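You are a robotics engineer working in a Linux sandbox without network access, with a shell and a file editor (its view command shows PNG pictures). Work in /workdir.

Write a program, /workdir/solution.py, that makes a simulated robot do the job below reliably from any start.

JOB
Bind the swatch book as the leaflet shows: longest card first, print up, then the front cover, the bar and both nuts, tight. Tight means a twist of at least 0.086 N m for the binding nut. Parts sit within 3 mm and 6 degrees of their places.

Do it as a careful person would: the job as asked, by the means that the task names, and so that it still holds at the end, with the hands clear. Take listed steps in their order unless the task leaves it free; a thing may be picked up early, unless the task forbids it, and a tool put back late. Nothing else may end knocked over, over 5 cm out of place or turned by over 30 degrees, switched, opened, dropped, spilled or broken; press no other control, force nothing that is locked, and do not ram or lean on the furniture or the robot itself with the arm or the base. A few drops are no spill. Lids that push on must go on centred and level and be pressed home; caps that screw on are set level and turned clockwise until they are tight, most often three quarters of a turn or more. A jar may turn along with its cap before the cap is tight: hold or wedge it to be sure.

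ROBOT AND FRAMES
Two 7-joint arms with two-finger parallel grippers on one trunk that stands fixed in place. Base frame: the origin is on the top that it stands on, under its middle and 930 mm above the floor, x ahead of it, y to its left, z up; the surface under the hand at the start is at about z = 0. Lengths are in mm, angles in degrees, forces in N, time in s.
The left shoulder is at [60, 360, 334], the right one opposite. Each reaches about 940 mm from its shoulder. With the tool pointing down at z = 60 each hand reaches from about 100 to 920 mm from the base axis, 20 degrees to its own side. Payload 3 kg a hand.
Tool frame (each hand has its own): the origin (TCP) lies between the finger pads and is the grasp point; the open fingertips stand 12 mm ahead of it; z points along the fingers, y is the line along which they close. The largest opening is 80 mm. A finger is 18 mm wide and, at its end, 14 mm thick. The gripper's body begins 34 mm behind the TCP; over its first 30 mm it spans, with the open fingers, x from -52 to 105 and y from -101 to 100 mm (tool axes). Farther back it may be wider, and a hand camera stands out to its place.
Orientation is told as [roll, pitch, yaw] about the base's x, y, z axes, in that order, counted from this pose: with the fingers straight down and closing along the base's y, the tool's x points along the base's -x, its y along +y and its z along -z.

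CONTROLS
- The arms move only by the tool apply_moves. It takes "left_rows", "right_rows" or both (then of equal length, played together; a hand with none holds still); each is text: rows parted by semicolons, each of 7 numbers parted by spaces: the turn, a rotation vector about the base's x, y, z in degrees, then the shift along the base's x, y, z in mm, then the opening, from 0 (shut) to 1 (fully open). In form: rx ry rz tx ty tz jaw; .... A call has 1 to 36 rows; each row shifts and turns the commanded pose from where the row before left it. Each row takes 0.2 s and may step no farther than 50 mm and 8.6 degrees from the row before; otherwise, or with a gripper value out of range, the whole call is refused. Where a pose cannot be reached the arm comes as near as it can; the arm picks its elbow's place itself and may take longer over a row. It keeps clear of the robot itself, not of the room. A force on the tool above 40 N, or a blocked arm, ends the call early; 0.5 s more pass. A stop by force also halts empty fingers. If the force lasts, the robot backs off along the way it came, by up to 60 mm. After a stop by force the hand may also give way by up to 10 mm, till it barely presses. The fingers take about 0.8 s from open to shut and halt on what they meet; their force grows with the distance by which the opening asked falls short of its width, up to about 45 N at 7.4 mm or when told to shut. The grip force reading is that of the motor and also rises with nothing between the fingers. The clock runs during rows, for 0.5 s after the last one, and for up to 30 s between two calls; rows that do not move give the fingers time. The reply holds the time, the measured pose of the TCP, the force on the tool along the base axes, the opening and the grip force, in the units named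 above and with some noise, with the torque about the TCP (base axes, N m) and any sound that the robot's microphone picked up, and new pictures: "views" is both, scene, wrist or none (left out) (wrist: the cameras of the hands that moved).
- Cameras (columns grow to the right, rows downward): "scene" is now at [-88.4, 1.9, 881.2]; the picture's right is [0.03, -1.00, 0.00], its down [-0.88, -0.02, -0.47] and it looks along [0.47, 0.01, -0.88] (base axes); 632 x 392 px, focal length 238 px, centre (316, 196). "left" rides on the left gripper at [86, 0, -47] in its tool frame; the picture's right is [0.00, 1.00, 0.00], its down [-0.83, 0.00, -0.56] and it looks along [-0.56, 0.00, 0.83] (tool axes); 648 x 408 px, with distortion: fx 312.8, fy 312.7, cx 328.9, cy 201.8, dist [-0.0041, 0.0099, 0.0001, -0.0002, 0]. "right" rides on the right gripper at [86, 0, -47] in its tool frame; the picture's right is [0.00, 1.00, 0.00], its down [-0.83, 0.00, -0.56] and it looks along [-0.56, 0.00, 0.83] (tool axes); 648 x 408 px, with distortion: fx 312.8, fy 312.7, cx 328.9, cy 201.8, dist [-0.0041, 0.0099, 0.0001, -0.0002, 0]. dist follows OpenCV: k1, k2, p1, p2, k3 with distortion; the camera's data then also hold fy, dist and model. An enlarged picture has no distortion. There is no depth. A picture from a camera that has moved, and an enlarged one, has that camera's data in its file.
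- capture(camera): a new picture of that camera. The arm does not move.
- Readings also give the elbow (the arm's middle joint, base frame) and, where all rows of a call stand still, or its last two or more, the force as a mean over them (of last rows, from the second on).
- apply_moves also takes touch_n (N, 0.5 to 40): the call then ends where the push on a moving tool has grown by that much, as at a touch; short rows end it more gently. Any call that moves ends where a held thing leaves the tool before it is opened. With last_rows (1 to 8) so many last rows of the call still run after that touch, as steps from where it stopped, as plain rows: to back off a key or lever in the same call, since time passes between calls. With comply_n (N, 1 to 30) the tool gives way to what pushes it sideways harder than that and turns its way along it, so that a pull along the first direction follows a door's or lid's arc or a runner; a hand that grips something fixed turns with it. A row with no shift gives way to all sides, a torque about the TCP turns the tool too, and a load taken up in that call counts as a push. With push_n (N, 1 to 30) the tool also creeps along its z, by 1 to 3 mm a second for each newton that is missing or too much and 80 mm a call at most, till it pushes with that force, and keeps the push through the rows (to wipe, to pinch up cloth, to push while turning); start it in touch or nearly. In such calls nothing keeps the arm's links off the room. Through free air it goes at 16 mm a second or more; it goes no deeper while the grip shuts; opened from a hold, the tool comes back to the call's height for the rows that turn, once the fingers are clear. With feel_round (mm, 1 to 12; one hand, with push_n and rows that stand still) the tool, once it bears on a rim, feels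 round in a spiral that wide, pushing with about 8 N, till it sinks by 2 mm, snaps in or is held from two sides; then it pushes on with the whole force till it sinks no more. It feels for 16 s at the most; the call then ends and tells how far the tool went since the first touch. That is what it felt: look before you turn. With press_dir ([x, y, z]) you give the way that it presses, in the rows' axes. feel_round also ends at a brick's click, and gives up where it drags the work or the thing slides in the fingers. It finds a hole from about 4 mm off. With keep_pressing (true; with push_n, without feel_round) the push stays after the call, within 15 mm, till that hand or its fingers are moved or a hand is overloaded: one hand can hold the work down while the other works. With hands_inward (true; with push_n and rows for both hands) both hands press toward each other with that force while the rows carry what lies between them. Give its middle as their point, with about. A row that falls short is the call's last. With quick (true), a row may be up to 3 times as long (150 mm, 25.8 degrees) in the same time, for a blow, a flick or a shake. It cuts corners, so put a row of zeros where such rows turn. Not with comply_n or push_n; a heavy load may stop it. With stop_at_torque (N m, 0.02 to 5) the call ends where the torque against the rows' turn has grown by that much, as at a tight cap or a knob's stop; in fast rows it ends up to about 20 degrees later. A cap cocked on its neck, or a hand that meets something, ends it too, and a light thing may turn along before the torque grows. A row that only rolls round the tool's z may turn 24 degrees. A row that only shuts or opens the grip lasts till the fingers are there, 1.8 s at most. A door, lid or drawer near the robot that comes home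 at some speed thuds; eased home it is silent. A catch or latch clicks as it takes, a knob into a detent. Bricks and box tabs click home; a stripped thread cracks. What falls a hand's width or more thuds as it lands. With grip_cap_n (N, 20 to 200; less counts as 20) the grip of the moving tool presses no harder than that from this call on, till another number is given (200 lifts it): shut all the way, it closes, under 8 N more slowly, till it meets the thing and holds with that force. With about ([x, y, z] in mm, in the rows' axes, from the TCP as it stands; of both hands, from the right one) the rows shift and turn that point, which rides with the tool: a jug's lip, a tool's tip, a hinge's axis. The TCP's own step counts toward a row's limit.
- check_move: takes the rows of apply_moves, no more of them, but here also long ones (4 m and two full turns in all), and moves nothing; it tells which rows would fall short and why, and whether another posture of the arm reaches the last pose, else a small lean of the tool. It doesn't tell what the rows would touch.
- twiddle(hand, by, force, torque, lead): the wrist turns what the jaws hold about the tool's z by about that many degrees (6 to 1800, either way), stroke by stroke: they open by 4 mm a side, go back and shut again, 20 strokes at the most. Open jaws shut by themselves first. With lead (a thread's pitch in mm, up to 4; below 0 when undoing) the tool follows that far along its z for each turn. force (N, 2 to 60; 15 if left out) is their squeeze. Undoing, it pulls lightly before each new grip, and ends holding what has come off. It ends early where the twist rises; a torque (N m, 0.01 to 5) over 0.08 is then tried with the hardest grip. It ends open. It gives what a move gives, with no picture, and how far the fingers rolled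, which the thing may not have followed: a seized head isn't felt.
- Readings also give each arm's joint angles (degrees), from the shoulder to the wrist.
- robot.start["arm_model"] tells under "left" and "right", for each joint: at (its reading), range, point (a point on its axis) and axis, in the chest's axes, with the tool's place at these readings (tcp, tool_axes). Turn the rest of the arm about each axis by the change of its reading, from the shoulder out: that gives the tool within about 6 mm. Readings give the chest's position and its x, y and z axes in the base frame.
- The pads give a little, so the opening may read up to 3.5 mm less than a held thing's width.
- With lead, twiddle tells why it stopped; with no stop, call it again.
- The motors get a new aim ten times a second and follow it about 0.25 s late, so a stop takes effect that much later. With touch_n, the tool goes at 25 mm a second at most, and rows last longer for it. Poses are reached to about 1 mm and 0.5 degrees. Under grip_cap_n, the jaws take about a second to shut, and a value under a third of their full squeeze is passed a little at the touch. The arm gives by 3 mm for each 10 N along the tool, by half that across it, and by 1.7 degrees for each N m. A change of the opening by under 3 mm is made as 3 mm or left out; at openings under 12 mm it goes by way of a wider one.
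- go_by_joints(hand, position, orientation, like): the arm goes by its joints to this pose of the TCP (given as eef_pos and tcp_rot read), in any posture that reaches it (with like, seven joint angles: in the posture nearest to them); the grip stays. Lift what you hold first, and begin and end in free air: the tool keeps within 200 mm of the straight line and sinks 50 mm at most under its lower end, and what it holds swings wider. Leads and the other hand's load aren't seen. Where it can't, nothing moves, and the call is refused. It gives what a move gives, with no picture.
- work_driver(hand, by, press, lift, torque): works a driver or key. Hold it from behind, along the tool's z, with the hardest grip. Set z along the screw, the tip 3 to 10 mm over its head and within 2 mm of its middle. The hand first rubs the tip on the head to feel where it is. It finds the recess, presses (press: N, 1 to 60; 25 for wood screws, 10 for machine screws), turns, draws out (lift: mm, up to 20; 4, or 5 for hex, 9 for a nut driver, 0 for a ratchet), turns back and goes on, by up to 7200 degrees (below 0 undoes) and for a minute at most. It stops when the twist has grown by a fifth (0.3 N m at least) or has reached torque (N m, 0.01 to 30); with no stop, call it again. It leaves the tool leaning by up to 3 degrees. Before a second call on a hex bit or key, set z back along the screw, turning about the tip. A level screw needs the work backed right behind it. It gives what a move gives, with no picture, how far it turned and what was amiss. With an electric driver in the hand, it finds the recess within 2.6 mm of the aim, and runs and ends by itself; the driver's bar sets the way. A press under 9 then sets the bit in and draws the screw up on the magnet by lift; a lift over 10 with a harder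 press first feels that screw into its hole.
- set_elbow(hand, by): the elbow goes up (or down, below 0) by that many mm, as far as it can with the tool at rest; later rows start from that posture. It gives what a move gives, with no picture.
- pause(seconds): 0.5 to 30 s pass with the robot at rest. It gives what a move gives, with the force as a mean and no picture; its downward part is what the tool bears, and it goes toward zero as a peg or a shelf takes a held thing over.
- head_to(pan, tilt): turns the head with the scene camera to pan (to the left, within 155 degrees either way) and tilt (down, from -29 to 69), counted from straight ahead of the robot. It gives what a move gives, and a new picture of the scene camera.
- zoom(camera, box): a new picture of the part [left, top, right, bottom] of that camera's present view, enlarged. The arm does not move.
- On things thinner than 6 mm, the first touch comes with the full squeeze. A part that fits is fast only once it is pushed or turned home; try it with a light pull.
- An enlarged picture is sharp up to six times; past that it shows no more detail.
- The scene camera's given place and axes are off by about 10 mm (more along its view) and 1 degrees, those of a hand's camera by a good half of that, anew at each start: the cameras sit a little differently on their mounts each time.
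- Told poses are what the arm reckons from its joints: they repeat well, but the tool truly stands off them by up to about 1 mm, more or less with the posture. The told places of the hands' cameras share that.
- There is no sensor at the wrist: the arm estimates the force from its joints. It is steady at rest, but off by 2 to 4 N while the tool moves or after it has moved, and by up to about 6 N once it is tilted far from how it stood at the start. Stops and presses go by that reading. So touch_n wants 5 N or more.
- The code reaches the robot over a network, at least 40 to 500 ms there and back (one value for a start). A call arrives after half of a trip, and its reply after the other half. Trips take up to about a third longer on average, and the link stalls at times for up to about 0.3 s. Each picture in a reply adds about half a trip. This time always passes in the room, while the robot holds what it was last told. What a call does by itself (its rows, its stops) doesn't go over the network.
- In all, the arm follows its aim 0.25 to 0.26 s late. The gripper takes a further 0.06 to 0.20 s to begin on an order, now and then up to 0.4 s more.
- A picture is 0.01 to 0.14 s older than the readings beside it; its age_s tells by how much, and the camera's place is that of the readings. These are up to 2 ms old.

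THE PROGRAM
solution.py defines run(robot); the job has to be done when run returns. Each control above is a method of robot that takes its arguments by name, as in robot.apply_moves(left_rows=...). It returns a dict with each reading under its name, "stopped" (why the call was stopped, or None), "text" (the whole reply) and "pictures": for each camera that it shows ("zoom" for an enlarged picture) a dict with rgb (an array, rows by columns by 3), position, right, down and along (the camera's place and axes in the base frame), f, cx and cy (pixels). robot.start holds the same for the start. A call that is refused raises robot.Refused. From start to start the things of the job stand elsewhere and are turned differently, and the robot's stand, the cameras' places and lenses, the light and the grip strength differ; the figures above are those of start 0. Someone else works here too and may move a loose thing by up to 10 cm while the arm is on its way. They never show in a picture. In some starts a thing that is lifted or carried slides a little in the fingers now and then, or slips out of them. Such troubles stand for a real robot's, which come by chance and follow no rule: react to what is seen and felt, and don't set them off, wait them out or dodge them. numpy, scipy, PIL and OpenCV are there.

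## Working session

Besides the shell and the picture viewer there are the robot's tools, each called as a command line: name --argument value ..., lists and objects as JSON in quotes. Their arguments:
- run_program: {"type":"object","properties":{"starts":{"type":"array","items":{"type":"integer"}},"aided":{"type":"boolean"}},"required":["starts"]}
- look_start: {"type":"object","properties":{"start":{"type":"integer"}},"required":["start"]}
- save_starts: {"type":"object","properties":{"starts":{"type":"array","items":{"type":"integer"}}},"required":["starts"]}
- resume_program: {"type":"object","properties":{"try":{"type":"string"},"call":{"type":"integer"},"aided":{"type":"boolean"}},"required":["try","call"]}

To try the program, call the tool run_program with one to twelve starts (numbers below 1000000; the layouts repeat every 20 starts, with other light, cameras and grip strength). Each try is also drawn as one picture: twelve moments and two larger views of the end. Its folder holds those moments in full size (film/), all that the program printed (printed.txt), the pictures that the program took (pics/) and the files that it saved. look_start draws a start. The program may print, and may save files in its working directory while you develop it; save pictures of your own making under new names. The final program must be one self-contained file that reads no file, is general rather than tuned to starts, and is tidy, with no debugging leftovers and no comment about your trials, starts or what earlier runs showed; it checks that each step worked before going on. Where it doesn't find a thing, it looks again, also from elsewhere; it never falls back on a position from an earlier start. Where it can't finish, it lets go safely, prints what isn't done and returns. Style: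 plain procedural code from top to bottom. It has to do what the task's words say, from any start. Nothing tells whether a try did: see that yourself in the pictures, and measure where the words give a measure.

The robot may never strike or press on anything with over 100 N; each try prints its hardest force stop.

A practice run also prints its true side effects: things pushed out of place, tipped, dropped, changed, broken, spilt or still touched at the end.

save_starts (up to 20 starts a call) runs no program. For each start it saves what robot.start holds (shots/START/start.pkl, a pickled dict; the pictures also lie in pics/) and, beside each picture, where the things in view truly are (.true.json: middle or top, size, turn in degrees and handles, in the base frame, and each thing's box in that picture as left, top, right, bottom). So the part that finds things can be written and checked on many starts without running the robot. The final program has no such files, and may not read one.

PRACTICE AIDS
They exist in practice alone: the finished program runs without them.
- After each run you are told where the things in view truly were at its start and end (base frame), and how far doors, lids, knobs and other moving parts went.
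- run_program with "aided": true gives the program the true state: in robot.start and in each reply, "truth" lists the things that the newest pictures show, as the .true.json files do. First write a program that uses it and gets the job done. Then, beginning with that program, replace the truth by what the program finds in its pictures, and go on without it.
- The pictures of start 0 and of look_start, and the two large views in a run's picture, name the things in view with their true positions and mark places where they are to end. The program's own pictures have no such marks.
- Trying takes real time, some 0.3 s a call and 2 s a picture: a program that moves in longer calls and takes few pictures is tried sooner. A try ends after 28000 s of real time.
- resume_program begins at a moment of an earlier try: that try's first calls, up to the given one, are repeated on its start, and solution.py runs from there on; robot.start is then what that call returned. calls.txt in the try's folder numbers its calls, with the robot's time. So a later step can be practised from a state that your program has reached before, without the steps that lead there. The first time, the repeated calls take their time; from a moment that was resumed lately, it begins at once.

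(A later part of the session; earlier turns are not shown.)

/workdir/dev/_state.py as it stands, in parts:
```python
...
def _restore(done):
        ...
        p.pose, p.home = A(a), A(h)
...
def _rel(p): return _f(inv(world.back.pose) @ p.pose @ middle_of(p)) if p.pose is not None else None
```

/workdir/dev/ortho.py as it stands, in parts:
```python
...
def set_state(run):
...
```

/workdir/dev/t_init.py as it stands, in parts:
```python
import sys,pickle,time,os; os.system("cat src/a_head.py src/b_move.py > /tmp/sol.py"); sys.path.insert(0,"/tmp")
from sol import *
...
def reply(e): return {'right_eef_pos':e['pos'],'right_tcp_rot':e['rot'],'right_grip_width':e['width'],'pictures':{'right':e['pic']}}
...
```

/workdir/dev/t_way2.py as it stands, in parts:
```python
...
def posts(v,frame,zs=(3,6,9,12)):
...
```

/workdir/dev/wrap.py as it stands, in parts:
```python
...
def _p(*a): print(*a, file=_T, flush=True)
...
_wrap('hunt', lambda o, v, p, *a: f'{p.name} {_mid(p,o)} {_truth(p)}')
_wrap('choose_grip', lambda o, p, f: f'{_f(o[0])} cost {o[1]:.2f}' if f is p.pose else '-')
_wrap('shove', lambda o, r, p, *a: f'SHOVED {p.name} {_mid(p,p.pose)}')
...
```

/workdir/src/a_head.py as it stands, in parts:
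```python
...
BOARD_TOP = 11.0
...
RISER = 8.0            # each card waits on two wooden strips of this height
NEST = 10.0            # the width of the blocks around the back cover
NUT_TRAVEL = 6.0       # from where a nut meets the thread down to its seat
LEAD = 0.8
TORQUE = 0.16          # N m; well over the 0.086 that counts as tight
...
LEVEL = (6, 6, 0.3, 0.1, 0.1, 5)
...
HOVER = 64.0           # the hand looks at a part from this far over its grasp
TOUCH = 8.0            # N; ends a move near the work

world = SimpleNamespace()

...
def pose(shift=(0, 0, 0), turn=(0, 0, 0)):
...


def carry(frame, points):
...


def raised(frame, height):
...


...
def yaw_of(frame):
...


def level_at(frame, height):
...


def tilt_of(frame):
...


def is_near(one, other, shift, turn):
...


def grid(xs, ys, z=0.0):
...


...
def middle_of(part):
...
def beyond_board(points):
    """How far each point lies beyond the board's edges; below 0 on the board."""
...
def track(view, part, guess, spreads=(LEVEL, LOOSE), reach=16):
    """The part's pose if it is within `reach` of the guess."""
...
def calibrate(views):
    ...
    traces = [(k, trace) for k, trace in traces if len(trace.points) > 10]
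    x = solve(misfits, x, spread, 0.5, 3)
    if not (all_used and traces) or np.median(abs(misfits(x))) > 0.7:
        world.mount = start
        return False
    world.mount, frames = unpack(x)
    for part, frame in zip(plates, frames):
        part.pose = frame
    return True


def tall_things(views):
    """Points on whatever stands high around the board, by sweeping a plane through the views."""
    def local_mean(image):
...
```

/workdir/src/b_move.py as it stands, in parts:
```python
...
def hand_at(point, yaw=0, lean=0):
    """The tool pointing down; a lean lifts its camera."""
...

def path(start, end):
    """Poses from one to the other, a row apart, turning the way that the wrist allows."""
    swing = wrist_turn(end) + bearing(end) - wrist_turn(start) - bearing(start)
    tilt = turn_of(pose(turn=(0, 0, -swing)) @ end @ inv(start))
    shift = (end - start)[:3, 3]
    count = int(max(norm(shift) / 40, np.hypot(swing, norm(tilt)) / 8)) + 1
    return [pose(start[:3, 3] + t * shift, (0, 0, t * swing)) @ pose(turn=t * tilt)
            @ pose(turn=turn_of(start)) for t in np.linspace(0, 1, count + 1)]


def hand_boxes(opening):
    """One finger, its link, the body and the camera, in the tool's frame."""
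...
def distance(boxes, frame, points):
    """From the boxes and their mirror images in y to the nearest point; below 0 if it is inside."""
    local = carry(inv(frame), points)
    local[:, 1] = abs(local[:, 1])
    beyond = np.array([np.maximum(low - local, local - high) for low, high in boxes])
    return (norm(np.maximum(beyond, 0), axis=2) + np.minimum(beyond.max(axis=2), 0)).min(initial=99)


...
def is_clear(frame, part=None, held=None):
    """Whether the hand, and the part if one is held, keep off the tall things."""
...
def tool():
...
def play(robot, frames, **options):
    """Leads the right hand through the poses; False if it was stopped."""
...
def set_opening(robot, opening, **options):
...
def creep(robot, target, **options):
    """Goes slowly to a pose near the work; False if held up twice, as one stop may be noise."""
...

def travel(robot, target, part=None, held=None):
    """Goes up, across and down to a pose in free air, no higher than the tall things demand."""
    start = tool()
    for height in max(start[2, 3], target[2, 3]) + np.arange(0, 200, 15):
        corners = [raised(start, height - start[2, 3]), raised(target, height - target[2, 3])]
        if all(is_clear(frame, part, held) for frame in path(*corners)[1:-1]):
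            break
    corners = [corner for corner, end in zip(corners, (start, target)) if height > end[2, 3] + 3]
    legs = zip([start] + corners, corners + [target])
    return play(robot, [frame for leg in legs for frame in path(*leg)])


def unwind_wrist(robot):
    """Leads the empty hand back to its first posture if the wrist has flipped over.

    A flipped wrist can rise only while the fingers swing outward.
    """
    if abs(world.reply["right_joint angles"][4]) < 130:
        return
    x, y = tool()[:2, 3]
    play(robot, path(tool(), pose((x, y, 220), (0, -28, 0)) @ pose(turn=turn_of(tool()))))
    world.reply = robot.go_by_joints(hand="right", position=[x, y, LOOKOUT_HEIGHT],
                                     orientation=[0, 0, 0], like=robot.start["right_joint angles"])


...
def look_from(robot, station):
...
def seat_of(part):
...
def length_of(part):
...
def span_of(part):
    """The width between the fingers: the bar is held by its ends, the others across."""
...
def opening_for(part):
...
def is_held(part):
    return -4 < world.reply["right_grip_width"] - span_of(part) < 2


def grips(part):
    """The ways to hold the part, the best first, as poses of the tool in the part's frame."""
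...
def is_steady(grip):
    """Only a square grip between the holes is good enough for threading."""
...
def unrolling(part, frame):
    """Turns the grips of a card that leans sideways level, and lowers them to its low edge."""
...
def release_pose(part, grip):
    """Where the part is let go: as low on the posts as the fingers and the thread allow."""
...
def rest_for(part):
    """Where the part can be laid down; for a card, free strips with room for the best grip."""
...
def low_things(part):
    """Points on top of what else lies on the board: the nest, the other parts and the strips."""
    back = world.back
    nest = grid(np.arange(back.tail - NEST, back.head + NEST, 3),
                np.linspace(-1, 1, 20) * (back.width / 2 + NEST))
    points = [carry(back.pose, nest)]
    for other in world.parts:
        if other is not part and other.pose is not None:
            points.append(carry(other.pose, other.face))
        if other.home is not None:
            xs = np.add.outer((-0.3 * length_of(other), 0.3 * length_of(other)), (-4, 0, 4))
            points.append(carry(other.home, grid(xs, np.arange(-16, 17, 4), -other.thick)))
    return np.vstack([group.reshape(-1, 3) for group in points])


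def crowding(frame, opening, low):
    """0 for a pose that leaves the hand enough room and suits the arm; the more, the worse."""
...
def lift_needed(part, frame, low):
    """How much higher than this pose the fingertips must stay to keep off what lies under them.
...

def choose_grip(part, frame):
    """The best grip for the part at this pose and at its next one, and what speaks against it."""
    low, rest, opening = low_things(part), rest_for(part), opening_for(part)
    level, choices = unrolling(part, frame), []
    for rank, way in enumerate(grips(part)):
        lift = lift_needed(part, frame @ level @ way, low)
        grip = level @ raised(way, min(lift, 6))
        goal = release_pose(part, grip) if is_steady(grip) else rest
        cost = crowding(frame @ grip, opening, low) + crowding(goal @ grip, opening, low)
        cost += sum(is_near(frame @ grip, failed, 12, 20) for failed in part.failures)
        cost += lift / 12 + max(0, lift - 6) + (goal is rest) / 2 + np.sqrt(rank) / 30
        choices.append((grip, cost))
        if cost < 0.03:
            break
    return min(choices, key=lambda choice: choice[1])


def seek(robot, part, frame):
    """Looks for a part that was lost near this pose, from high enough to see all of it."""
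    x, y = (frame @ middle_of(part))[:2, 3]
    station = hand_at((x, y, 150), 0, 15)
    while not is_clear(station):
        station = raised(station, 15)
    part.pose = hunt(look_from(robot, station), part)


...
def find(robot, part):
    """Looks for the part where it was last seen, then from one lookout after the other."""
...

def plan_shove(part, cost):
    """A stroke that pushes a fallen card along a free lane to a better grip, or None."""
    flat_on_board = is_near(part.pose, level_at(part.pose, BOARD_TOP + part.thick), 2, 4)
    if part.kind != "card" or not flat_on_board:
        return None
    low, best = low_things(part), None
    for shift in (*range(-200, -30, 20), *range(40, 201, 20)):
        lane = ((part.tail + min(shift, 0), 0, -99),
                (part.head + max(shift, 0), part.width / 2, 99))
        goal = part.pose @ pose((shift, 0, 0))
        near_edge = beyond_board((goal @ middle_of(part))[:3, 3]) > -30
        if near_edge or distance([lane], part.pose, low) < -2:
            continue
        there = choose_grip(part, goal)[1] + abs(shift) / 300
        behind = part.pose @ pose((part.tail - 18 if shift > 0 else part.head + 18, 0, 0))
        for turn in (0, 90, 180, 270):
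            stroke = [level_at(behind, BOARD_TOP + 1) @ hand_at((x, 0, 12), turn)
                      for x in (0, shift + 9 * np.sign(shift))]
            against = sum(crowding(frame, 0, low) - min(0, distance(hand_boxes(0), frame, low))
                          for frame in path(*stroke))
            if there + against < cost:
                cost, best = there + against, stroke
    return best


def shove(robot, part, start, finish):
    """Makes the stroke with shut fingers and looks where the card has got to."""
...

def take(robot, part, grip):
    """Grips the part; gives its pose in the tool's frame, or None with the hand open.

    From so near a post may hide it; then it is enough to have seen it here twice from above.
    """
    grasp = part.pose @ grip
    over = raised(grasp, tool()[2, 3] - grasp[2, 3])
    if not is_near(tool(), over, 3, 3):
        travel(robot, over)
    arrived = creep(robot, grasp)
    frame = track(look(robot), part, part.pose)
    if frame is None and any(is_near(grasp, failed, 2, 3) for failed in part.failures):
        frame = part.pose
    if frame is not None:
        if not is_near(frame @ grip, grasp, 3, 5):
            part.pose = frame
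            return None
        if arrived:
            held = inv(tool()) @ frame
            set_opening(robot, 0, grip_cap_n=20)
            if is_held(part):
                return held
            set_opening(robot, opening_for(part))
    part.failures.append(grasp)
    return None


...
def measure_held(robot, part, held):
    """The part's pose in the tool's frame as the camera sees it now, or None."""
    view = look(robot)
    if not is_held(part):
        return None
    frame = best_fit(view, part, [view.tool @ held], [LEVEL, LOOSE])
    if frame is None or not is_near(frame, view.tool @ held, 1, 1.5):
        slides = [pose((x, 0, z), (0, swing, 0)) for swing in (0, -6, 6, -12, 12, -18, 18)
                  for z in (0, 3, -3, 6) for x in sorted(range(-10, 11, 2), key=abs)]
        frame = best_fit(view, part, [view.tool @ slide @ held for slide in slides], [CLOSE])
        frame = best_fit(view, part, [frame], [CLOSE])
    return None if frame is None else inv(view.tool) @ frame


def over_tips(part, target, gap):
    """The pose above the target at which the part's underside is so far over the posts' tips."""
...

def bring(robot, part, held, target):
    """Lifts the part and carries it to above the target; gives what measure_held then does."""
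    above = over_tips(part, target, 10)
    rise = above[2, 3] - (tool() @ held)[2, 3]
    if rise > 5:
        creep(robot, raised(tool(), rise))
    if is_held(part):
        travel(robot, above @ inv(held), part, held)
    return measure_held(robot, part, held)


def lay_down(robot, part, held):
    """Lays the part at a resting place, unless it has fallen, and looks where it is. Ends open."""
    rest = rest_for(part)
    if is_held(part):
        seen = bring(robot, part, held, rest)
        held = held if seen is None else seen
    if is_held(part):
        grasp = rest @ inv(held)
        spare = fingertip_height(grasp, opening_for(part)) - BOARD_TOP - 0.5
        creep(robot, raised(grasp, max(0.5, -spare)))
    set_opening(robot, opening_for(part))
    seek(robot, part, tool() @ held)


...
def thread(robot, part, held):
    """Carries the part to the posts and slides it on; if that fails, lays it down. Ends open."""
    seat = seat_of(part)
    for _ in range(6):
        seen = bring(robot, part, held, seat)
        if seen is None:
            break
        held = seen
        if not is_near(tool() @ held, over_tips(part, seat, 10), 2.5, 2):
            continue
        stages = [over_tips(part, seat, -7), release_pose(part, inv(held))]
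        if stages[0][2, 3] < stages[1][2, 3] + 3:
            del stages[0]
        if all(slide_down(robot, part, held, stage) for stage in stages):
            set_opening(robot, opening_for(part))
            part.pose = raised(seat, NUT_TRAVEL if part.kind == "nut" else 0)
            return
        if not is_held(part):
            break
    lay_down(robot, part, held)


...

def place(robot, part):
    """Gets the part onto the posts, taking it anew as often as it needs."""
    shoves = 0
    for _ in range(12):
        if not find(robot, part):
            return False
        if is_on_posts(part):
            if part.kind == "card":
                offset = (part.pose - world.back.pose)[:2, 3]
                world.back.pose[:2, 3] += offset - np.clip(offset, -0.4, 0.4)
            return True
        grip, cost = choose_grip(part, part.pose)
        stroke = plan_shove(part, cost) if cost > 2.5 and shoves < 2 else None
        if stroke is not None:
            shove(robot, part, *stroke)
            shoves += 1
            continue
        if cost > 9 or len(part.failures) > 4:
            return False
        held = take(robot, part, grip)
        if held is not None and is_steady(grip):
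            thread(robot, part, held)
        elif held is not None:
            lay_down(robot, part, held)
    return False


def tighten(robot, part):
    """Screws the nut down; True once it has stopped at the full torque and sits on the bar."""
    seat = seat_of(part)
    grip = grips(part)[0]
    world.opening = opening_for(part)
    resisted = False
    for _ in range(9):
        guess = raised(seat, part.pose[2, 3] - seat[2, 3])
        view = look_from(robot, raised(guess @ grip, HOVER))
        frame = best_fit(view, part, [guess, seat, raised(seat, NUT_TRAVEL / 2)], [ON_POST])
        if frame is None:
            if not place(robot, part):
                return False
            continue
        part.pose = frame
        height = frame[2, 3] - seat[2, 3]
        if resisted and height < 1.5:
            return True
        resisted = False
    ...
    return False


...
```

```bash
cd /workdir; export OMP_NUM_THREADS=1; python3 - <<'E'
import re
a=open('src/a_head.py').read(); b=open('src/b_move.py').read()
def sub(s,old,new):
    assert s.count(old)==1,old
    return s.replace(old,new)
a=sub(a,"""NEST = 10.0            # the width of the blocks around the back cover
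""","""NEST = 10.0            # the width of the six blocks around the back cover, each 40 long
LANES = (63, 70)       # from the book's axis to a card that lies between the nest and the strips
""")
a=sub(a,"""TOUCH = 8.0            # N; ends a move near the work
""","""TOUCH = 8.0            # N; ends a move near the work
TOW_PRESS = 9.0        # N; enough for the fingertips to slide a card
""")
b=sub(b,'''    """Points on top of what else lies on the board: the nest, the other parts and the strips."""
    back = world.back
    nest = grid(np.arange(back.tail - NEST, back.head + NEST, 3),
                np.linspace(-1, 1, 20) * (back.width / 2 + NEST))
    points = [carry(back.pose, nest)]
    for other in world.parts:
        if other is not part and other.pose is not None:
            points.append(carry(other.pose, other.face))
        if other.home is not None:
            xs = np.add.outer((-0.3 * length_of(other), 0.3 * length_of(other)), (-4, 0, 4))
''','''    """Points on top of what else lies on the board: the nest, the other parts and the strips."""
    back = world.back
    along, across = np.linspace(-20, 20, 14), np.linspace(0, NEST, 4)
    blocks = [grid(x + along, side * (back.width / 2 + across))
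              for x in (-54, 54) for side in (-1, 1)]
    blocks += [grid(side * (length_of(back) / 2 + across), along) for side in (-1, 1)]
    points = [carry(back.pose @ middle_of(back), block) for block in blocks]
    for other in [back] + world.parts:
        if other is not part and other.pose is not None:
            points.append(carry(other.pose, other.face))
        if other.home is not None:
            xs = np.add.outer((-0.3 * length_of(other), 0.3 * length_of(other)), (-3, 0, 3))
''')
i=b.index('def plan_shove'); j=b.index('def take(')
b=b[:i]+'''def tow_lines(card):
    """Poses from which a fallen card can slide lengthwise: its own, and those in a lane near it."""
    middle = inv(world.back.pose) @ card.pose @ middle_of(card)
    x, y = middle[:2, 3]
    if abs(y) > 90 or abs(middle[0, 0]) < 0.8:
        return [card.pose]
    turn = (0, 0, 0 if middle[0, 0] > 0 else 180)
    lanes = [pose((x, np.sign(y) * lane, card.thick - world.back.thick), turn) for lane in LANES]
    return [world.back.pose @ lane @ inv(middle_of(card)) for lane in lanes] + [card.pose]


def tow_goals(card, line, way, low):
    """The poses on the board that a card gets to, sliding forward or backward from this one."""
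    body = ((card.tail, 0, 2 - card.thick), (card.head, card.width / 2, 99))
    for shift in range(0, 201, 10):
        goal = pose(way * shift * level_at(line, 0)[:3, 0]) @ line
        if beyond_board((goal @ middle_of(card))[:3, 3]) > -30 or distance([body], goal, low) < -1:
            return
        if shift >= 30 and shift % 20 == 10:
            yield goal


def plan_tow(part, cost):
    """Poses of the tool that tow a fallen card by its leading end to a better grip, or None."""
    if part.kind != "card" or tilt_of(part.pose) > 35:
        return None
    low, best = low_things(part), None
    for line in tow_lines(part):
        for way, spot in (1, part.head - 18), (-1, part.tail + 18):
            for goal in tow_goals(part, line, way, low):
                stops = [part.pose @ pose((spot, 0, 0)), line @ pose((spot + 20 * way, 0, 0)),
                         goal @ pose((spot, 0, 0))]
                strokes = [[hand_at(stop[:3, 3] + (0, 0, 12), yaw_of(line) + turn) for stop in stops]
                           for turn in (0, 90, 180, 270)]
                against = [sum(crowding(frame, 0, low) - min(0, distance(hand_boxes(0), frame, low))
                               for frame in stroke) for stroke in strokes]
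                total = min(against) + norm((goal - part.pose)[:3, 3]) / 300
                if total + 0.5 < cost:
                    total += choose_grip(part, goal)[1]
                    if total < cost:
                        cost, best = total, strokes[np.argmin(against)]
    return best


def tow(robot, part, stroke):
    """Makes the stroke with shut fingers pressed on the card, and looks where it has got to."""
    world.opening = 0
    travel(robot, raised(stroke[0], HOVER))
    creep(robot, raised(stroke[0], 2 + 14 * np.tan(np.radians(tilt_of(part.pose)))))
    level = [raised(frame, tool()[2, 3] - frame[2, 3]) for frame in stroke]
    frames = [frame for leg in zip(level, level[1:]) for frame in path(*leg, stride=7)]
    play(robot, level[:1] * 5 + frames, push_n=TOW_PRESS)
    moved = pose((tool() - stroke[0])[:3, 3])
    creep(robot, raised(tool(), HOVER))
    world.opening = opening_for(part)
    seek(robot, part, moved @ part.pose)


'''+b[j:]
b=sub(b,"def path(start, end):","def path(start, end, stride=40):")
b=sub(b,"norm(shift) / 40, np.hypot","norm(shift) / stride, np.hypot")
b=sub(b,"    shoves = 0\n","    tows = 0\n")
b=sub(b,'''        stroke = plan_shove(part, cost) if cost > 2.5 and shoves < 2 else None
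        if stroke is not None:
            shove(robot, part, *stroke)
            shoves += 1
''','''        stroke = plan_tow(part, cost) if cost > 2.5 and tows < 4 else None
        if stroke is not None:
            tow(robot, part, stroke)
            tows += 1
''')
open('src/a_head.py','w').write(a); open('src/b_move.py','w').write(b)
E
cat > dev/t_fall.py <<'E'
"""rough landing poses of a card let go on its way, and whether the planner has a grip or a tow"""
import sys; sys.path.insert(0,'/workdir/dev')
from ortho import *
from scipy.optimize import linprog
def settle(part,mid,yaw,low):
    pts=np.vstack([low,carry(world.back.pose,world.back.posts)])
    def rest(mid,c=1):
        F=pose((*mid,0),(0,0,yaw)); q=carry(inv(F),pts); L=length_of(part)/2; W=24*c
        q=q[(abs(q[:,0])<L)&(abs(q[:,1])<W)]
        q=np.vstack([q,[(a*L,b*W,BOARD_TOP) for a in(-1,1) for b in (-1,1)]])
        r=linprog([1,0,0],A_ub=-np.column_stack([np.ones(len(q)),q[:,:2]]),b_ub=-q[:,2],bounds=[(None,None)]*3)
        return F,r.x
    mid=np.array(mid,float); F,(h,sx,sy)=rest(mid)
    for _ in range(40):
        if abs(sy)<0.55: break
        m2=mid-np.sign(sy)*2*F[:2,1]; F2,x2=rest(m2)
        if x2[0]>h+0.01: break
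        mid,F,(h,sx,sy)=m2,F2,x2
    n=np.array([-sx,-sy,1]); n/=norm(n); ex=np.array([1,0,sx]); ex/=norm(ex)
    R=np.eye(4); R[:3,:3]=np.column_stack([ex,np.cross(n,ex),n]); R[2,3]=h
    return F@R@pose((0,0,part.thick))@inv(middle_of(part))
def scene(run,k):
    set_state(run)
    for p in world.parts[:k]: p.pose,p.done=seat_of(p),True
    return world.parts[k]
def rel(p,f):
    o=inv(world.back.pose)@f@middle_of(p); e=Rotation.from_matrix(o[:3,:3]).as_euler('xyz',degrees=True); return f'{o[:3,3].round(0)} {e.round(0)}'
if __name__=='__main__':
    run=sys.argv[1]; rng=np.random.default_rng(int(sys.argv[2])); N=int(sys.argv[3]); tally={'grip':0,'tow':0,'iffy':0,'none':0}
    for k in range(8):
        for t in (np.arange(N)+rng.random(N))/N:
            p=scene(run,k); a=p.home[:2,3]; b=(seat_of(p)@middle_of(p))[:2,3]
            low=low_things(p); p.pose=settle(p,a+t*(b-a)+rng.normal(0,3,2),rng.normal(0,4),low)
            t0=time.process_time(); g,c=choose_grip(p,p.pose); s=plan_tow(p,c) if c>2.5 else None
            kind='grip' if c<=2.5 else 'tow' if s is not None else 'iffy' if c<=9 else 'none'; tally[kind]+=1
            if kind!='grip': print(p.name.ljust(12),f'{t:.2f}',rel(p,p.pose),f'cost {c:.1f}',kind,'' if s is None else [carry(inv(world.back.pose),f[:3,3])[:2].round(0).tolist() for f in s],f'{time.process_time()-t0:.1f}s',flush=True)
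    print(tally)
E
(timeout 500 python3 dev/t_fall.py 044_start180 1 8 > /tmp/a.txt 2>&1 & sleep 2; timeout 500 python3 dev/t_fall.py 044_start191 2 8 > /tmp/b.txt 2>&1; wait); cat /tmp/a.txt /tmp/b.txt
```

```text
red card     0.27 [ 33. -80.   4.] [-11.   0.   0.] cost 5.2 tow [[95.0, -80.0], [115.0, -80.0], [145.0, -80.0]] 50.3s
red card     0.49 [ 10. -59.   1.] [ 5.  0. -1.] cost 3.8 tow [[-52.0, -58.0], [-72.0, -63.0], [-162.0, -63.0]] 65.9s
red card     0.68 [ -5. -45.   4.] [11.  0. -8.] cost 3.7 tow [[-67.0, -37.0], [-87.0, -63.0], [-157.0, -63.0]] 71.7s
blue card    0.57 [-46.  80.   8.] [17. -1.  3.] cost 3.7 tow [[-103.0, 77.0], [-123.0, 75.0], [-153.0, 74.0]] 75.1s
blue card    0.68 [-48.  63.  -1.] [ 0.  0. -0.] cost 11.5 tow [[-105.0, 63.0], [-125.0, 63.0], [-155.0, 63.0]] 64.9s
blue card    0.76 [-47.  45.   3.] [-9.  0.  0.] cost 12.0 tow [[-104.0, 45.0], [-124.0, 45.0], [-154.0, 45.0]] 65.2s
red card     0.16 [ 45. -94.   7.] [-15.  -1.  -3.] cost 6.1 tow [[107.0, -98.0], [127.0, -99.0], [177.0, -102.0]] 14.0s
red card     0.39 [ 21. -68.   4.] [-13.   0.  -4.] cost 4.6 tow [[83.0, -72.0], [103.0, -73.0], [153.0, -76.0]] 26.3s
blue card    0.23 [-59. 145.   7.] [-16.   1.   4.] cost 12.2 tow [[-116.0, 141.0], [-136.0, 140.0], [-166.0, 138.0]] 9.6s
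blue card    0.56 [-47.  85.   9.] [23. -0.  0.] cost 5.5 tow [[-104.0, 85.0], [-124.0, 85.0], [-154.0, 85.0]] 72.2s
blue card    0.70 [-42.  64.   5.] [13. -0.  1.] cost 11.0 tow [[-99.0, 63.0], [-119.0, 62.0], [-149.0, 62.0]] 71.0s
blue card    0.86 [-41.  27.   5.] [-13.   1.   3.] cost 6.5 tow [[-98.0, 25.0], [-118.0, 63.0], [-148.0, 63.0]] 49.8s
blue card    0.93 [-39.  27.   5.] [-13.  -0.  -0.] cost 7.3 tow [[-96.0, 28.0], [-116.0, 63.0], [-146.0, 63.0]] 48.7s
green card   0.10 [ -65. -168.    5.] [-15.  -0.  -0.] cost 5.2 iffy  3.4s
green card   0.58 [-49. -80.   7.] [-19.   0.  -4.] cost 16.2 tow [[3.0, -83.0], [23.0, -63.0], [73.0, -63.0]] 40.4s
green card   0.69 [-42. -56.   1.] [ 5.  0. -3.] cost 12.1 tow [[10.0, -59.0], [30.0, -60.0], [119.0, -66.0]] 37.6s
green card   0.87 [-32. -28.   8.] [20. -0.  1.] cost 13.6 tow [[20.0, -28.0], [40.0, -63.0], [70.0, -63.0]] 27.1s
green card   0.97 [-36. -28.   8.] [20. -0.  0.] cost 15.5 tow [[16.0, -27.0], [36.0, -63.0], [66.0, -63.0]] 25.2s
```

```bash
cd /workdir; export OMP_NUM_THREADS=1; python3 - <<'E'
a=open('src/a_head.py').read(); b=open('src/b_move.py').read()
def sub(s,old,new):
    assert s.count(old)==1,old
    return s.replace(old,new)
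a=sub(a,"""TOUCH = 8.0 ""","""CARRY_GAP = {"card": 20, "bar": 10, "nut": 10}  # over the posts' tips; a card may sag in the grip
TOUCH = 8.0 """)
b=sub(b,'''    """From the boxes and their mirror images in y to the nearest point; below 0 if it is inside."""
    local = carry(inv(frame), points)
    local[:, 1] = abs(local[:, 1])
    beyond = np.array([np.maximum(low - local, local - high) for low, high in boxes])
    return (norm(np.maximum(beyond, 0), axis=2) + np.minimum(beyond.max(axis=2), 0)).min(initial=99)
''','''    """From the boxes and their mirror images in y to the nearest point, 20 at most; inside < 0."""
    local = carry(inv(frame), points)
    local[:, 1] = abs(local[:, 1])
    for axis, (least, most) in enumerate(zip(np.min(boxes, (0, 1)), np.max(boxes, (0, 1)))):
        local = local[(local[:, axis] > least - 20) & (local[:, axis] < most + 20)]
    beyond = np.array([np.maximum(low - local, local - high) for low, high in boxes])
    return (norm(np.maximum(beyond, 0), axis=2) + np.minimum(beyond.max(axis=2), 0)).min(initial=20)
''')
# route / travel
i=b.index('def travel('); j=b.index('def unwind_wrist')
b=b[:i]+'''def route(start, target, part=None, held=None):
    """Poses up, across and down through free air, no higher than the tall things demand."""
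    for height in max(start[2, 3], target[2, 3]) + np.arange(0, 200, 15):
        corners = [raised(start, height - start[2, 3]), raised(target, height - target[2, 3])]
        if all(is_clear(frame, part, held) for frame in path(*corners)[1:-1]):
            break
    corners = [corner for corner, end in zip(corners, (start, target)) if height > end[2, 3] + 3]
    return [frame for leg in zip([start] + corners, corners + [target]) for frame in path(*leg)]


def travel(robot, target):
    return play(robot, route(tool(), target))


'''+b[j:]
b=sub(b,'''    return -4 < world.reply["right_grip_width"] - span_of(part) < 2
''','''    """Whether the fingers stand at the part's span; less a little, as it may lean between them."""
    return 0.85 * span_of(part) - 1 < world.reply["right_grip_width"] < span_of(part) + 2
''')
i=b.index('def choose_grip('); j=b.index('def seek(')
b=b[:i]+'''def choose_grip(part, frame, limit=np.inf):
    """The best grip for the part at this pose and at its next one, and what speaks against it.

    Grips that cost more than the limit are not considered.
    """
    low, rest, opening = low_things(part), rest_for(part), opening_for(part)
    level, best = unrolling(part, frame), None
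    for rank, way in enumerate(grips(part)):
        lift = lift_needed(part, frame @ level @ way, low)
        grip = level @ raised(way, min(lift, 6))
        goal = release_pose(part, grip) if is_steady(grip) else rest
        cost = sum(is_near(frame @ grip, failed, 12, 20) for failed in part.failures)
        cost += lift / 12 + max(0, lift - 6) + (goal is rest) / 2 + np.sqrt(rank) / 30
        cost += max(0, tilt_of(level) - 16) / 2
        for stance in frame @ grip, goal @ grip:
            cost += crowding(stance, opening, low) if cost < limit else 0
        if cost < limit:
            best, limit = grip, cost
        if limit < 0.03:
            break
    return best, limit


'''+b[j:]
b=sub(b,'''                total = min(against) + norm((goal - part.pose)[:3, 3]) / 300
                if total + 0.5 < cost:
                    total += choose_grip(part, goal)[1]
                    if total < cost:
                        cost, best = total, strokes[np.argmin(against)]
''','''                effort = min(against) + norm((goal - part.pose)[:3, 3]) / 200
                if effort + 0.7 < cost:
                    grip, there = choose_grip(part, goal, cost - effort)
                    if grip is not None:
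                        cost, best = effort + there, strokes[np.argmin(against)]
''')
i=b.index('def bring('); j=b.index('def lay_down(')
b=b[:i]+'''def lift(robot, part, held, gap):
    """Takes the held part straight up until it is so far over the posts' tips."""
    rise = over_tips(part, pose(), gap)[2, 3] - (tool() @ held)[2, 3]
    if rise > 5 and is_held(part):
        creep(robot, raised(tool(), rise))


def bring(robot, part, held, target):
    """Lifts the part and carries it to above the target; gives what measure_held then does.

    A card comes in squarely from the side, so that its tail never passes over the posts.
    """
    lift(robot, part, held, CARRY_GAP[part.kind])
    if is_held(part):
        above = over_tips(part, target, CARRY_GAP[part.kind])
        aside = (inv(above) @ tool() @ held)[1, 3]
        stops = [tool(), above @ inv(held)]
        if part.kind == "card" and abs(aside) > 40:
            stops.insert(1, above @ pose((0, 40 * np.sign(aside), 0)) @ inv(held))
        play(robot, [frame for leg in zip(stops, stops[1:]) for frame in route(*leg, part, held)])
    return measure_held(robot, part, held)


'''+b[j:]
b=b.replace("lift = lift_needed(part, frame @ level @ way, low)","extra = lift_needed(part, frame @ level @ way, low)").replace("raised(way, min(lift, 6))","raised(way, min(extra, 6))").replace("cost += lift / 12 + max(0, lift - 6)","cost += extra / 12 + max(0, extra - 6)")
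b=sub(b,"over_tips(part, seat, 10), 2.5, 2)","over_tips(part, seat, CARRY_GAP[part.kind]), 2.5, 2)")
b=sub(b,'''        if not is_held(part):
            break
    lay_down(robot, part, held)
''','''        if not is_held(part):
            break
    lift(robot, part, held, 2 * CARRY_GAP[part.kind])
    lay_down(robot, part, held)
''')
b=sub(b,'''def place(robot, part):''','''def follow_board(robot, part):
    """Looks whether the book was nudged; if so, moves all but this part with it and gives True."""
    top = [other for other in [world.back] + world.parts if other is world.back or other.done][-1]
    view = look_from(robot, hand_at(carry(top.pose, (10, 0, 95))))
    frame = track(view, top, top.pose, [LEVEL], 40)
    if frame is None or is_near(level_at(frame, 0), level_at(top.pose, 0), 1.5, 1.5):
        return False
    nudge = level_at(frame, 0) @ inv(level_at(top.pose, 0))
    for other in [world.back] + world.parts:
        if other is not part and other.pose is not None:
            other.pose = nudge @ other.pose
        if other.home is not None:
            other.home = nudge @ other.home
    return True


def place(robot, part):''')
b=sub(b,'''    for _ in range(12):
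        if not find(robot, part):''','''    for attempt in range(14):
        if not find(robot, part):''')
b=sub(b,'''            return True
        grip, cost = choose_grip(part, part.pose)
''','''            return True
        if attempt > 0 and follow_board(robot, part):
            continue
        grip, cost = choose_grip(part, part.pose)
''')
b=sub(b,'''def tighten(robot, part):''','''def screw_down(robot):
    """Turns the nut under the hand for a while; True if it stopped at the full torque."""
    try:
        world.reply = robot.twiddle(hand="right", by=1800, force=40, torque=TORQUE, lead=LEAD)
    except robot.Refused:
        set_opening(robot, world.opening)
        return False
    return "torque asked for" in (world.reply["stopped"] or "")


def tighten(robot, part):''')
b=sub(b,'''        resisted = False
        if creep(robot, raised(seat, max(0, height)) @ grip, grip_cap_n=200):
            world.reply = robot.twiddle(hand="right", by=1800, force=40, torque=TORQUE, lead=LEAD)
            resisted = "torque asked for" in (world.reply["stopped"] or "")
''','''        arrived = creep(robot, raised(seat, max(0, height)) @ grip, grip_cap_n=200)
        resisted = arrived and screw_down(robot)
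''')
open('src/a_head.py','w').write(a); open('src/b_move.py','w').write(b)
E
sed -i "s/^_wrap('shove'.*/_wrap('tow', lambda o, r, p, *a: f'TOWED {p.name} {_mid(p,p.pose)}')\n_wrap('follow_board', lambda o, r, p: f'{o} {_f(world.back.pose)}')/; s/lambda o, p, f: f'{_f(o\[0\])} cost/lambda o, p, f, *a: f'{_f(o[0])} cost/" dev/wrap.py; grep -n "choose_grip\|tow" dev/wrap.py
(timeout 400 python3 dev/t_fall.py 044_start180 1 8 > /tmp/a.txt 2>&1 & sleep 2; timeout 400 python3 dev/t_fall.py 044_start191 2 8 > /tmp/b.txt 2>&1; wait); cat /tmp/a.txt /tmp/b.txt
```

```text
42:_wrap('choose_grip', lambda o, p, f, *a: f'{_f(o[0])} cost {o[1]:.2f}' if f is p.pose else '-')
43:_wrap('tow', lambda o, r, p, *a: f'TOWED {p.name} {_mid(p,p.pose)}')
red card     0.27 [ 33. -80.   4.] [-11.   0.   0.] cost 5.2 tow [[95.0, -80.0], [115.0, -80.0], [145.0, -80.0]] 0.9s
red card     0.49 [ 10. -59.   1.] [ 5.  0. -1.] cost 3.8 tow [[-52.0, -58.0], [-72.0, -63.0], [-162.0, -63.0]] 0.9s
red card     0.68 [ -5. -45.   4.] [11.  0. -8.] cost 3.7 tow [[-67.0, -37.0], [-87.0, -63.0], [-157.0, -63.0]] 0.9s
blue card    0.57 [-46.  80.   8.] [17. -1.  3.] cost 4.4 tow [[-103.0, 77.0], [-123.0, 63.0], [-153.0, 63.0]] 1.1s
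blue card    0.68 [-48.  63.  -1.] [ 0.  0. -0.] cost 11.5 tow [[-105.0, 63.0], [-125.0, 63.0], [-155.0, 63.0]] 1.2s
blue card    0.76 [-47.  45.   3.] [-9.  0.  0.] cost 12.0 tow [[-104.0, 45.0], [-124.0, 45.0], [-154.0, 45.0]] 1.0s
green card   0.62 [-43. -69.   5.] [-15.   0.  -3.] cost 10.6 tow [[-95.0, -67.0], [-115.0, -63.0], [-145.0, -63.0]] 1.2s
green card   0.64 [-45. -66.   5.] [-13.   0.   2.] cost 11.5 tow [[-97.0, -67.0], [-117.0, -68.0], [-147.0, -69.0]] 1.2s
green card   0.81 [-36. -36.   6.] [16.  0. -1.] cost 14.9 tow [[-88.0, -36.0], [-108.0, -63.0], [-158.0, -63.0]] 1.4s
white card   0.46 [32. 61.  1.] [-5.  0. -0.] cost 2.9 tow [[79.0, 61.0], [99.0, 63.0], [109.0, 63.0]] 0.7s
white card   0.83 [-18.  30.  10.] [-18.   3.  10.] cost 13.9 tow [[-64.0, 22.0], [-85.0, 63.0], [-155.0, 63.0]] 1.2s
purple card  0.50 [-51.  56.   1.] [-5.  0.  2.] cost 14.7 tow [[-93.0, 55.0], [-113.0, 70.0], [-143.0, 70.0]] 1.9s
purple card  0.60 [-43.  43.   9.] [-20.   1.   3.] cost 16.7 tow [[-85.0, 40.0], [-105.0, 70.0], [-135.0, 70.0]] 1.9s
purple card  0.72 [-39.  29.  13.] [-27.  -2.  -4.] cost 36.5 tow [[3.0, 26.0], [23.0, 63.0], [93.0, 63.0]] 2.1s
purple card  0.84 [-32.  29.  23.] [-24. -13.  -5.] cost 29.6 tow [[-73.0, 33.0], [-94.0, 63.0], [-144.0, 63.0]] 1.8s
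orange card  0.09 [  77. -173.    7.] [-18.  -0.  -0.] cost 3.2 tow [[40.0, -173.0], [20.0, -173.0], [10.0, -173.0]] 0.4s
orange card  0.65 [ 28. -64.   1.] [ 5.  0. -5.] cost 2.8 tow [[65.0, -67.0], [85.0, -70.0], [135.0, -70.0]] 1.2s
orange card  0.87 [ -7. -31.  15.] [28.  3. -6.] cost 23.8 tow [[-43.0, -27.0], [-64.0, -63.0], [-154.0, -63.0]] 1.0s
orange card  0.97 [-11. -32.  14.] [28. -3.  5.] cost 22.9 tow [[-48.0, -36.0], [-68.0, -63.0], [-158.0, -63.0]] 1.1s
yellow card  0.05 [ 93. 187.   7.] [ 0.  0. -4.] cost 5.3 iffy  0.3s
yellow card  0.18 [ 74. 152.   3.] [10.  0. -0.] cost 7.5 tow [[42.0, 152.0], [22.0, 152.0], [12.0, 152.0]] 0.4s
yellow card  0.27 [ 61. 145.   3.] [-11.   0.  -4.] cost 5.2 iffy  0.2s
yellow card  0.57 [32. 79.  4.] [11.  0. -1.] cost 3.0 tow [[64.0, 79.0], [84.0, 70.0], [114.0, 70.0]] 1.4s
yellow card  0.67 [19. 61.  3.] [-10.   0.  -1.] cost 3.3 tow [[51.0, 61.0], [71.0, 63.0], [121.0, 63.0]] 1.3s
yellow card  0.85 [ 3. 42. 12.] [-28.  -1.  -1.] cost 47.8 tow [[35.0, 41.0], [55.0, 63.0], [105.0, 63.0]] 1.9s
yellow card  0.95 [-4. 42. 12.] [-28.  -0.  -1.] cost 52.1 tow [[-36.0, 42.0], [-56.0, 63.0], [-146.0, 63.0]] 2.2s
front cover  0.27 [-71. -84.   4.] [-13.   0.   0.] cost 3.1 tow [[-98.0, -84.0], [-118.0, -70.0], [-148.0, -70.0]] 2.0s
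front cover  0.44 [-55. -62.   1.] [ 4.  0. -7.] cost 20.5 tow [[-82.0, -59.0], [-102.0, -57.0], [-151.0, -51.0]] 2.0s
front cover  0.56 [-39. -53.  10.] [25.  0. -6.] cost 37.9 tow [[-66.0, -50.0], [-86.0, -63.0], [-156.0, -63.0]] 2.7s
front cover  0.74 [-26. -47.  12.] [28. -1.  1.] cost 49.3 tow [[-53.0, -48.0], [-73.0, -70.0], [-143.0, -70.0]] 2.4s
front cover  0.87 [-19. -46.  12.] [29. -0.  1.] cost 54.1 tow [[-46.0, -47.0], [-66.0, -63.0], [-156.0, -63.0]] 2.5s
{'grip': 33, 'tow': 29, 'iffy': 2, 'none': 0}
red card     0.16 [ 45. -94.   7.] [-15.  -1.  -3.] cost 6.1 tow [[107.0, -98.0], [127.0, -99.0], [177.0, -102.0]] 0.9s
red card     0.39 [ 21. -68.   4.] [-13.   0.  -4.] cost 4.6 tow [[83.0, -72.0], [103.0, -73.0], [153.0, -76.0]] 0.5s
blue card    0.23 [-59. 145.   7.] [-16.   1.   4.] cost 12.4 tow [[-116.0, 141.0], [-136.0, 140.0], [-166.0, 138.0]] 0.4s
blue card    0.56 [-47.  85.   9.] [23. -0.  0.] cost 8.9 tow [[-104.0, 85.0], [-124.0, 63.0], [-154.0, 63.0]] 1.1s
blue card    0.70 [-42.  64.   5.] [13. -0.  1.] cost 11.0 tow [[-99.0, 63.0], [-119.0, 62.0], [-149.0, 62.0]] 1.1s
blue card    0.86 [-41.  27.   5.] [-13.   1.   3.] cost 6.5 tow [[-98.0, 25.0], [-118.0, 63.0], [-148.0, 63.0]] 0.8s
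blue card    0.93 [-39.  27.   5.] [-13.  -0.  -0.] cost 7.3 tow [[-96.0, 28.0], [-116.0, 63.0], [-146.0, 63.0]] 0.8s
green card   0.10 [ -65. -168.    5.] [-15.  -0.  -0.] cost 5.2 iffy  0.2s
green card   0.58 [-49. -80.   7.] [-19.   0.  -4.] cost 18.0 tow [[3.0, -83.0], [23.0, -63.0], [73.0, -63.0]] 1.1s
green card   0.69 [-42. -56.   1.] [ 5.  0. -3.] cost 12.1 tow [[10.0, -59.0], [30.0, -60.0], [119.0, -66.0]] 1.0s
green card   0.87 [-32. -28.   8.] [20. -0.  1.] cost 15.5 tow [[20.0, -28.0], [40.0, -63.0], [70.0, -63.0]] 0.7s
green card   0.97 [-36. -28.   8.] [20. -0.  0.] cost 17.7 tow [[16.0, -27.0], [36.0, -63.0], [66.0, -63.0]] 0.9s
white card   0.41 [29. 68.  5.] [14.  0. -1.] cost 9.0 tow [[76.0, 67.0], [96.0, 63.0], [126.0, 63.0]] 1.1s
white card   0.58 [15. 53.  3.] [-11.   0.   3.] cost 6.4 tow [[61.0, 55.0], [82.0, 63.0], [112.0, 63.0]] 0.7s
white card   0.66 [ 9. 37.  8.] [-20.   0.  -0.] cost 12.7 tow [[56.0, 37.0], [76.0, 63.0], [126.0, 63.0]] 1.4s
white card   0.86 [-14.  29.  10.] [-23.   1.   3.] cost 23.6 tow [[-61.0, 26.0], [-81.0, 63.0], [-151.0, 63.0]] 1.5s
purple card  0.37 [-59.  71.   3.] [10.  0. -2.] cost 4.9 tow [[-17.0, 69.0], [3.0, 63.0], [113.0, 63.0]] 1.5s
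purple card  0.38 [-55.  65.  -1.] [0. 0. 3.] cost 13.8 tow [[-97.0, 63.0], [-117.0, 62.0], [-147.0, 61.0]] 1.9s
purple card  0.61 [-46.  50.   7.] [-18.  -0.  -1.] cost 16.1 tow [[-88.0, 51.0], [-108.0, 70.0], [-138.0, 70.0]] 1.7s
purple card  0.69 [-36.  31.  12.] [-27.   1.   2.] cost 36.7 tow [[-77.0, 30.0], [-98.0, 63.0], [-148.0, 63.0]] 1.9s
purple card  0.84 [-34.  32.  11.] [-28.   0.   0.] cost 40.5 tow [[-76.0, 32.0], [-96.0, 63.0], [-146.0, 63.0]] 1.9s
purple card  0.90 [-29.  28.  13.] [-29.   2.   3.] cost 38.6 tow [[-71.0, 25.0], [-91.0, 70.0], [-141.0, 70.0]] 2.1s
orange card  0.59 [ 22. -74.   3.] [-10.   0.   3.] cost 3.0 tow [[59.0, -72.0], [79.0, -70.0], [149.0, -70.0]] 1.0s
orange card  0.72 [  9. -57.   1.] [5. 0. 0.] cost 3.9 tow [[46.0, -56.0], [66.0, -70.0], [156.0, -70.0]] 1.1s
orange card  0.87 [ -4. -33.  13.] [29. -2.  3.] cost 25.4 tow [[33.0, -31.0], [53.0, -63.0], [63.0, -63.0]] 1.0s
orange card  0.91 [-10. -31.  15.] [27.  4. -8.] cost 22.7 tow [[26.0, -36.0], [47.0, -63.0], [77.0, -63.0]] 0.8s
yellow card  0.01 [ 96. 182.   7.] [0. 0. 2.] cost 3.4 tow [[64.0, 181.0], [44.0, 181.0], [34.0, 180.0]] 0.3s
yellow card  0.26 [ 70. 143.   4.] [-10.  -1.  -7.] cost 3.1 tow [[38.0, 147.0], [18.0, 149.0], [9.0, 150.0]] 0.2s
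yellow card  0.54 [37. 88.  5.] [14.  0. -1.] cost 3.3 tow [[69.0, 87.0], [89.0, 70.0], [119.0, 70.0]] 1.4s
yellow card  0.69 [23. 61.  1.] [-5.  0.  1.] cost 5.6 tow [[55.0, 62.0], [75.0, 63.0], [125.0, 63.0]] 1.7s
yellow card  0.86 [-1. 37. 14.] [-28.   3.   5.] cost 51.3 tow [[31.0, 40.0], [51.0, 63.0], [101.0, 63.0]] 1.8s
yellow card  0.91 [-7. 40. 13.] [-28.   2.   3.] cost 47.2 tow [[25.0, 42.0], [45.0, 63.0], [115.0, 63.0]] 2.0s
front cover  0.18 [-74. -92.   6.] [-15.   1.   3.] cost 4.5 tow [[-47.0, -91.0], [-27.0, -90.0], [43.0, -87.0]] 1.4s
front cover  0.28 [-75. -80.   4.] [-12.   0.  -3.] cost 8.4 tow [[-48.0, -81.0], [-28.0, -70.0], [62.0, -70.0]] 2.3s
front cover  0.38 [-63. -73.   3.] [-10.   0.   2.] cost 12.1 tow [[-36.0, -72.0], [-16.0, -70.0], [74.0, -70.0]] 1.9s
front cover  0.52 [-47. -53.   1.] [ 5. -0.  3.] cost 28.4 tow [[-20.0, -52.0], [-0.0, -70.0], [70.0, -70.0]] 1.7s
front cover  0.67 [-38. -42.  15.] [28.  4. -7.] cost 48.3 tow [[-11.0, -45.0], [9.0, -70.0], [159.0, -70.0]] 2.2s
front cover  0.76 [-29. -48.  12.] [28.  0. -1.] cost 54.9 tow [[-2.0, -48.0], [18.0, -70.0], [68.0, -70.0]] 2.2s
front cover  0.89 [-15. -47.  12.] [28.  1. -2.] cost 53.3 tow [[12.0, -48.0], [32.0, -70.0], [62.0, -70.0]] 2.1s
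{'grip': 25, 'tow': 38, 'iffy': 1, 'none': 0}
```

```bash
cd /workdir; python3 - <<'E'
b=open('src/b_move.py').read()
def sub(s,old,new):
    assert s.count(old)==1,old
    return s.replace(old,new)
b=sub(b,'''    """Poses of the tool that tow a fallen card by its leading end to a better grip, or None."""
    if part.kind != "card" or tilt_of(part.pose) > 35:
        return None
''','''    """Poses of the tool that tow a fallen card by its leading end to a better grip, or None."""
    on_strips = is_near(part.pose, level_at(part.pose, BOARD_TOP + part.rest), 2, 3)
    if part.kind != "card" or tilt_of(part.pose) > 35 or cost < (7 if on_strips else 2.5):
        return None
''')
b=sub(b,"stroke = plan_tow(part, cost) if cost > 2.5 and tows < 4 else None","stroke = plan_tow(part, cost) if tows < 4 else None")
open('src/b_move.py','w').write(b)
E
cat > dev/s_place.py <<'E'
def bind(robot):
    _restore(1); part = world.parts[1]; world.opening = 60
    seek(robot, part, pose((334, 63, 15)) @ inv(middle_of(part))); _p('START', _rel(part))
    place(robot, part)
def withdraw(robot): pass
E
./build.sh dev/_state.py dev/s_place.py
```

```text
1309 solution.py
```

resume_program --try "044_start180" --call 57 --aided true

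```text
start 180: the program ran to its end; ended at 280 s after 71 calls; force stops 0; side effects: none; picture: runs/046_start180/film.png
truly, at the start (base frame, mm): back cover middle [325.0, 5.0, 34.0], turned -90.0 degrees; red sample card middle [435.0, -107.0, 21.0], turned -90.0 degrees; blue sample card middle [310.0, 195.0, 21.0], turned -90.0 degrees; green sample card middle [305.0, -185.0, 21.0], turned -90.0 degrees; white sample card middle [450.0, 117.0, 21.0], turned -90.0 degrees; purple sample card middle [295.0, 117.0, 21.0], turned -90.0 degrees; orange sample card middle [460.0, -185.0, 21.0], turned -90.0 degrees; yellow sample card middle [465.0, 195.0, 21.0], turned -90.0 degrees; front cover middle [280.0, -107.0, 21.0], turned -90.0 degrees; binding bar middle [450.0, 5.0, 15.0], turned 0.0 degrees; binding nut middle [505.0, 33.0, 17.0], turned -90.0 degrees; binding nut middle [488.0, -5.0, 17.0], turned 88.0 degrees; swatch book leaflet middle [672.0, -14.0, 133.0], turned -94.0 degrees; printed sheet middle [555.0, 509.0, 113.0], its own corners [[750.0, 316.0, 113.0], [658.0, 764.0, 113.0], [359.0, 702.0, 113.0], [452.0, 255.0, 113.0]], 100% lying open; printed sheet middle [555.0, 513.0, 114.0], its own corners [[749.0, 318.0, 114.0], [660.0, 766.0, 114.0], [361.0, 707.0, 114.0], [450.0, 259.0, 114.0]], 100% lying open; printed sheet middle [555.0, 516.0, 115.0], its own corners [[750.0, 322.0, 115.0], [659.0, 770.0, 114.0], [360.0, 710.0, 114.0], [451.0, 262.0, 114.0]], 100% lying open
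truly, at the end (base frame, mm): back cover middle [325.0, 5.0, 34.0], turned -90.0 degrees; red sample card middle [330.0, 4.0, 17.0], turned -90.0 degrees; blue sample card middle [335.0, 5.0, 20.0], turned -90.0 degrees; green sample card middle [305.0, -185.0, 21.0], turned -90.0 degrees; white sample card middle [450.0, 117.0, 21.0], turned -90.0 degrees; purple sample card middle [295.0, 118.0, 21.0], turned -90.0 degrees; orange sample card middle [460.0, -185.0, 21.0], turned -90.0 degrees; yellow sample card middle [465.0, 195.0, 21.0], turned -90.0 degrees; front cover middle [280.0, -107.0, 21.0], turned -90.0 degrees; binding bar middle [450.0, 5.0, 15.0], turned 0.0 degrees; binding nut middle [505.0, 33.0, 17.0], turned -90.0 degrees; binding nut middle [488.0, -5.0, 17.0], turned 88.0 degrees; beige work board middle [375.0, 5.0, 10.0], turned -90.0 degrees; swatch book leaflet middle [672.0, -14.0, 133.0], turned -94.0 degrees; printed sheet middle [555.0, 539.0, 118.0], its own corners [[750.0, 345.0, 118.0], [659.0, 793.0, 118.0], [360.0, 732.0, 118.0], [451.0, 285.0, 118.0]], 100% lying open; printed sheet middle [555.0, 536.0, 118.0], its own corners [[748.0, 341.0, 118.0], [661.0, 789.0, 118.0], [361.0, 731.0, 118.0], [449.0, 282.0, 118.0]], 100% lying open
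Not done: blue card, green card, white card, purple card, orange card, yellow card, front cover, bar, outer nut, inner nut
calls 71 time 280.4
```

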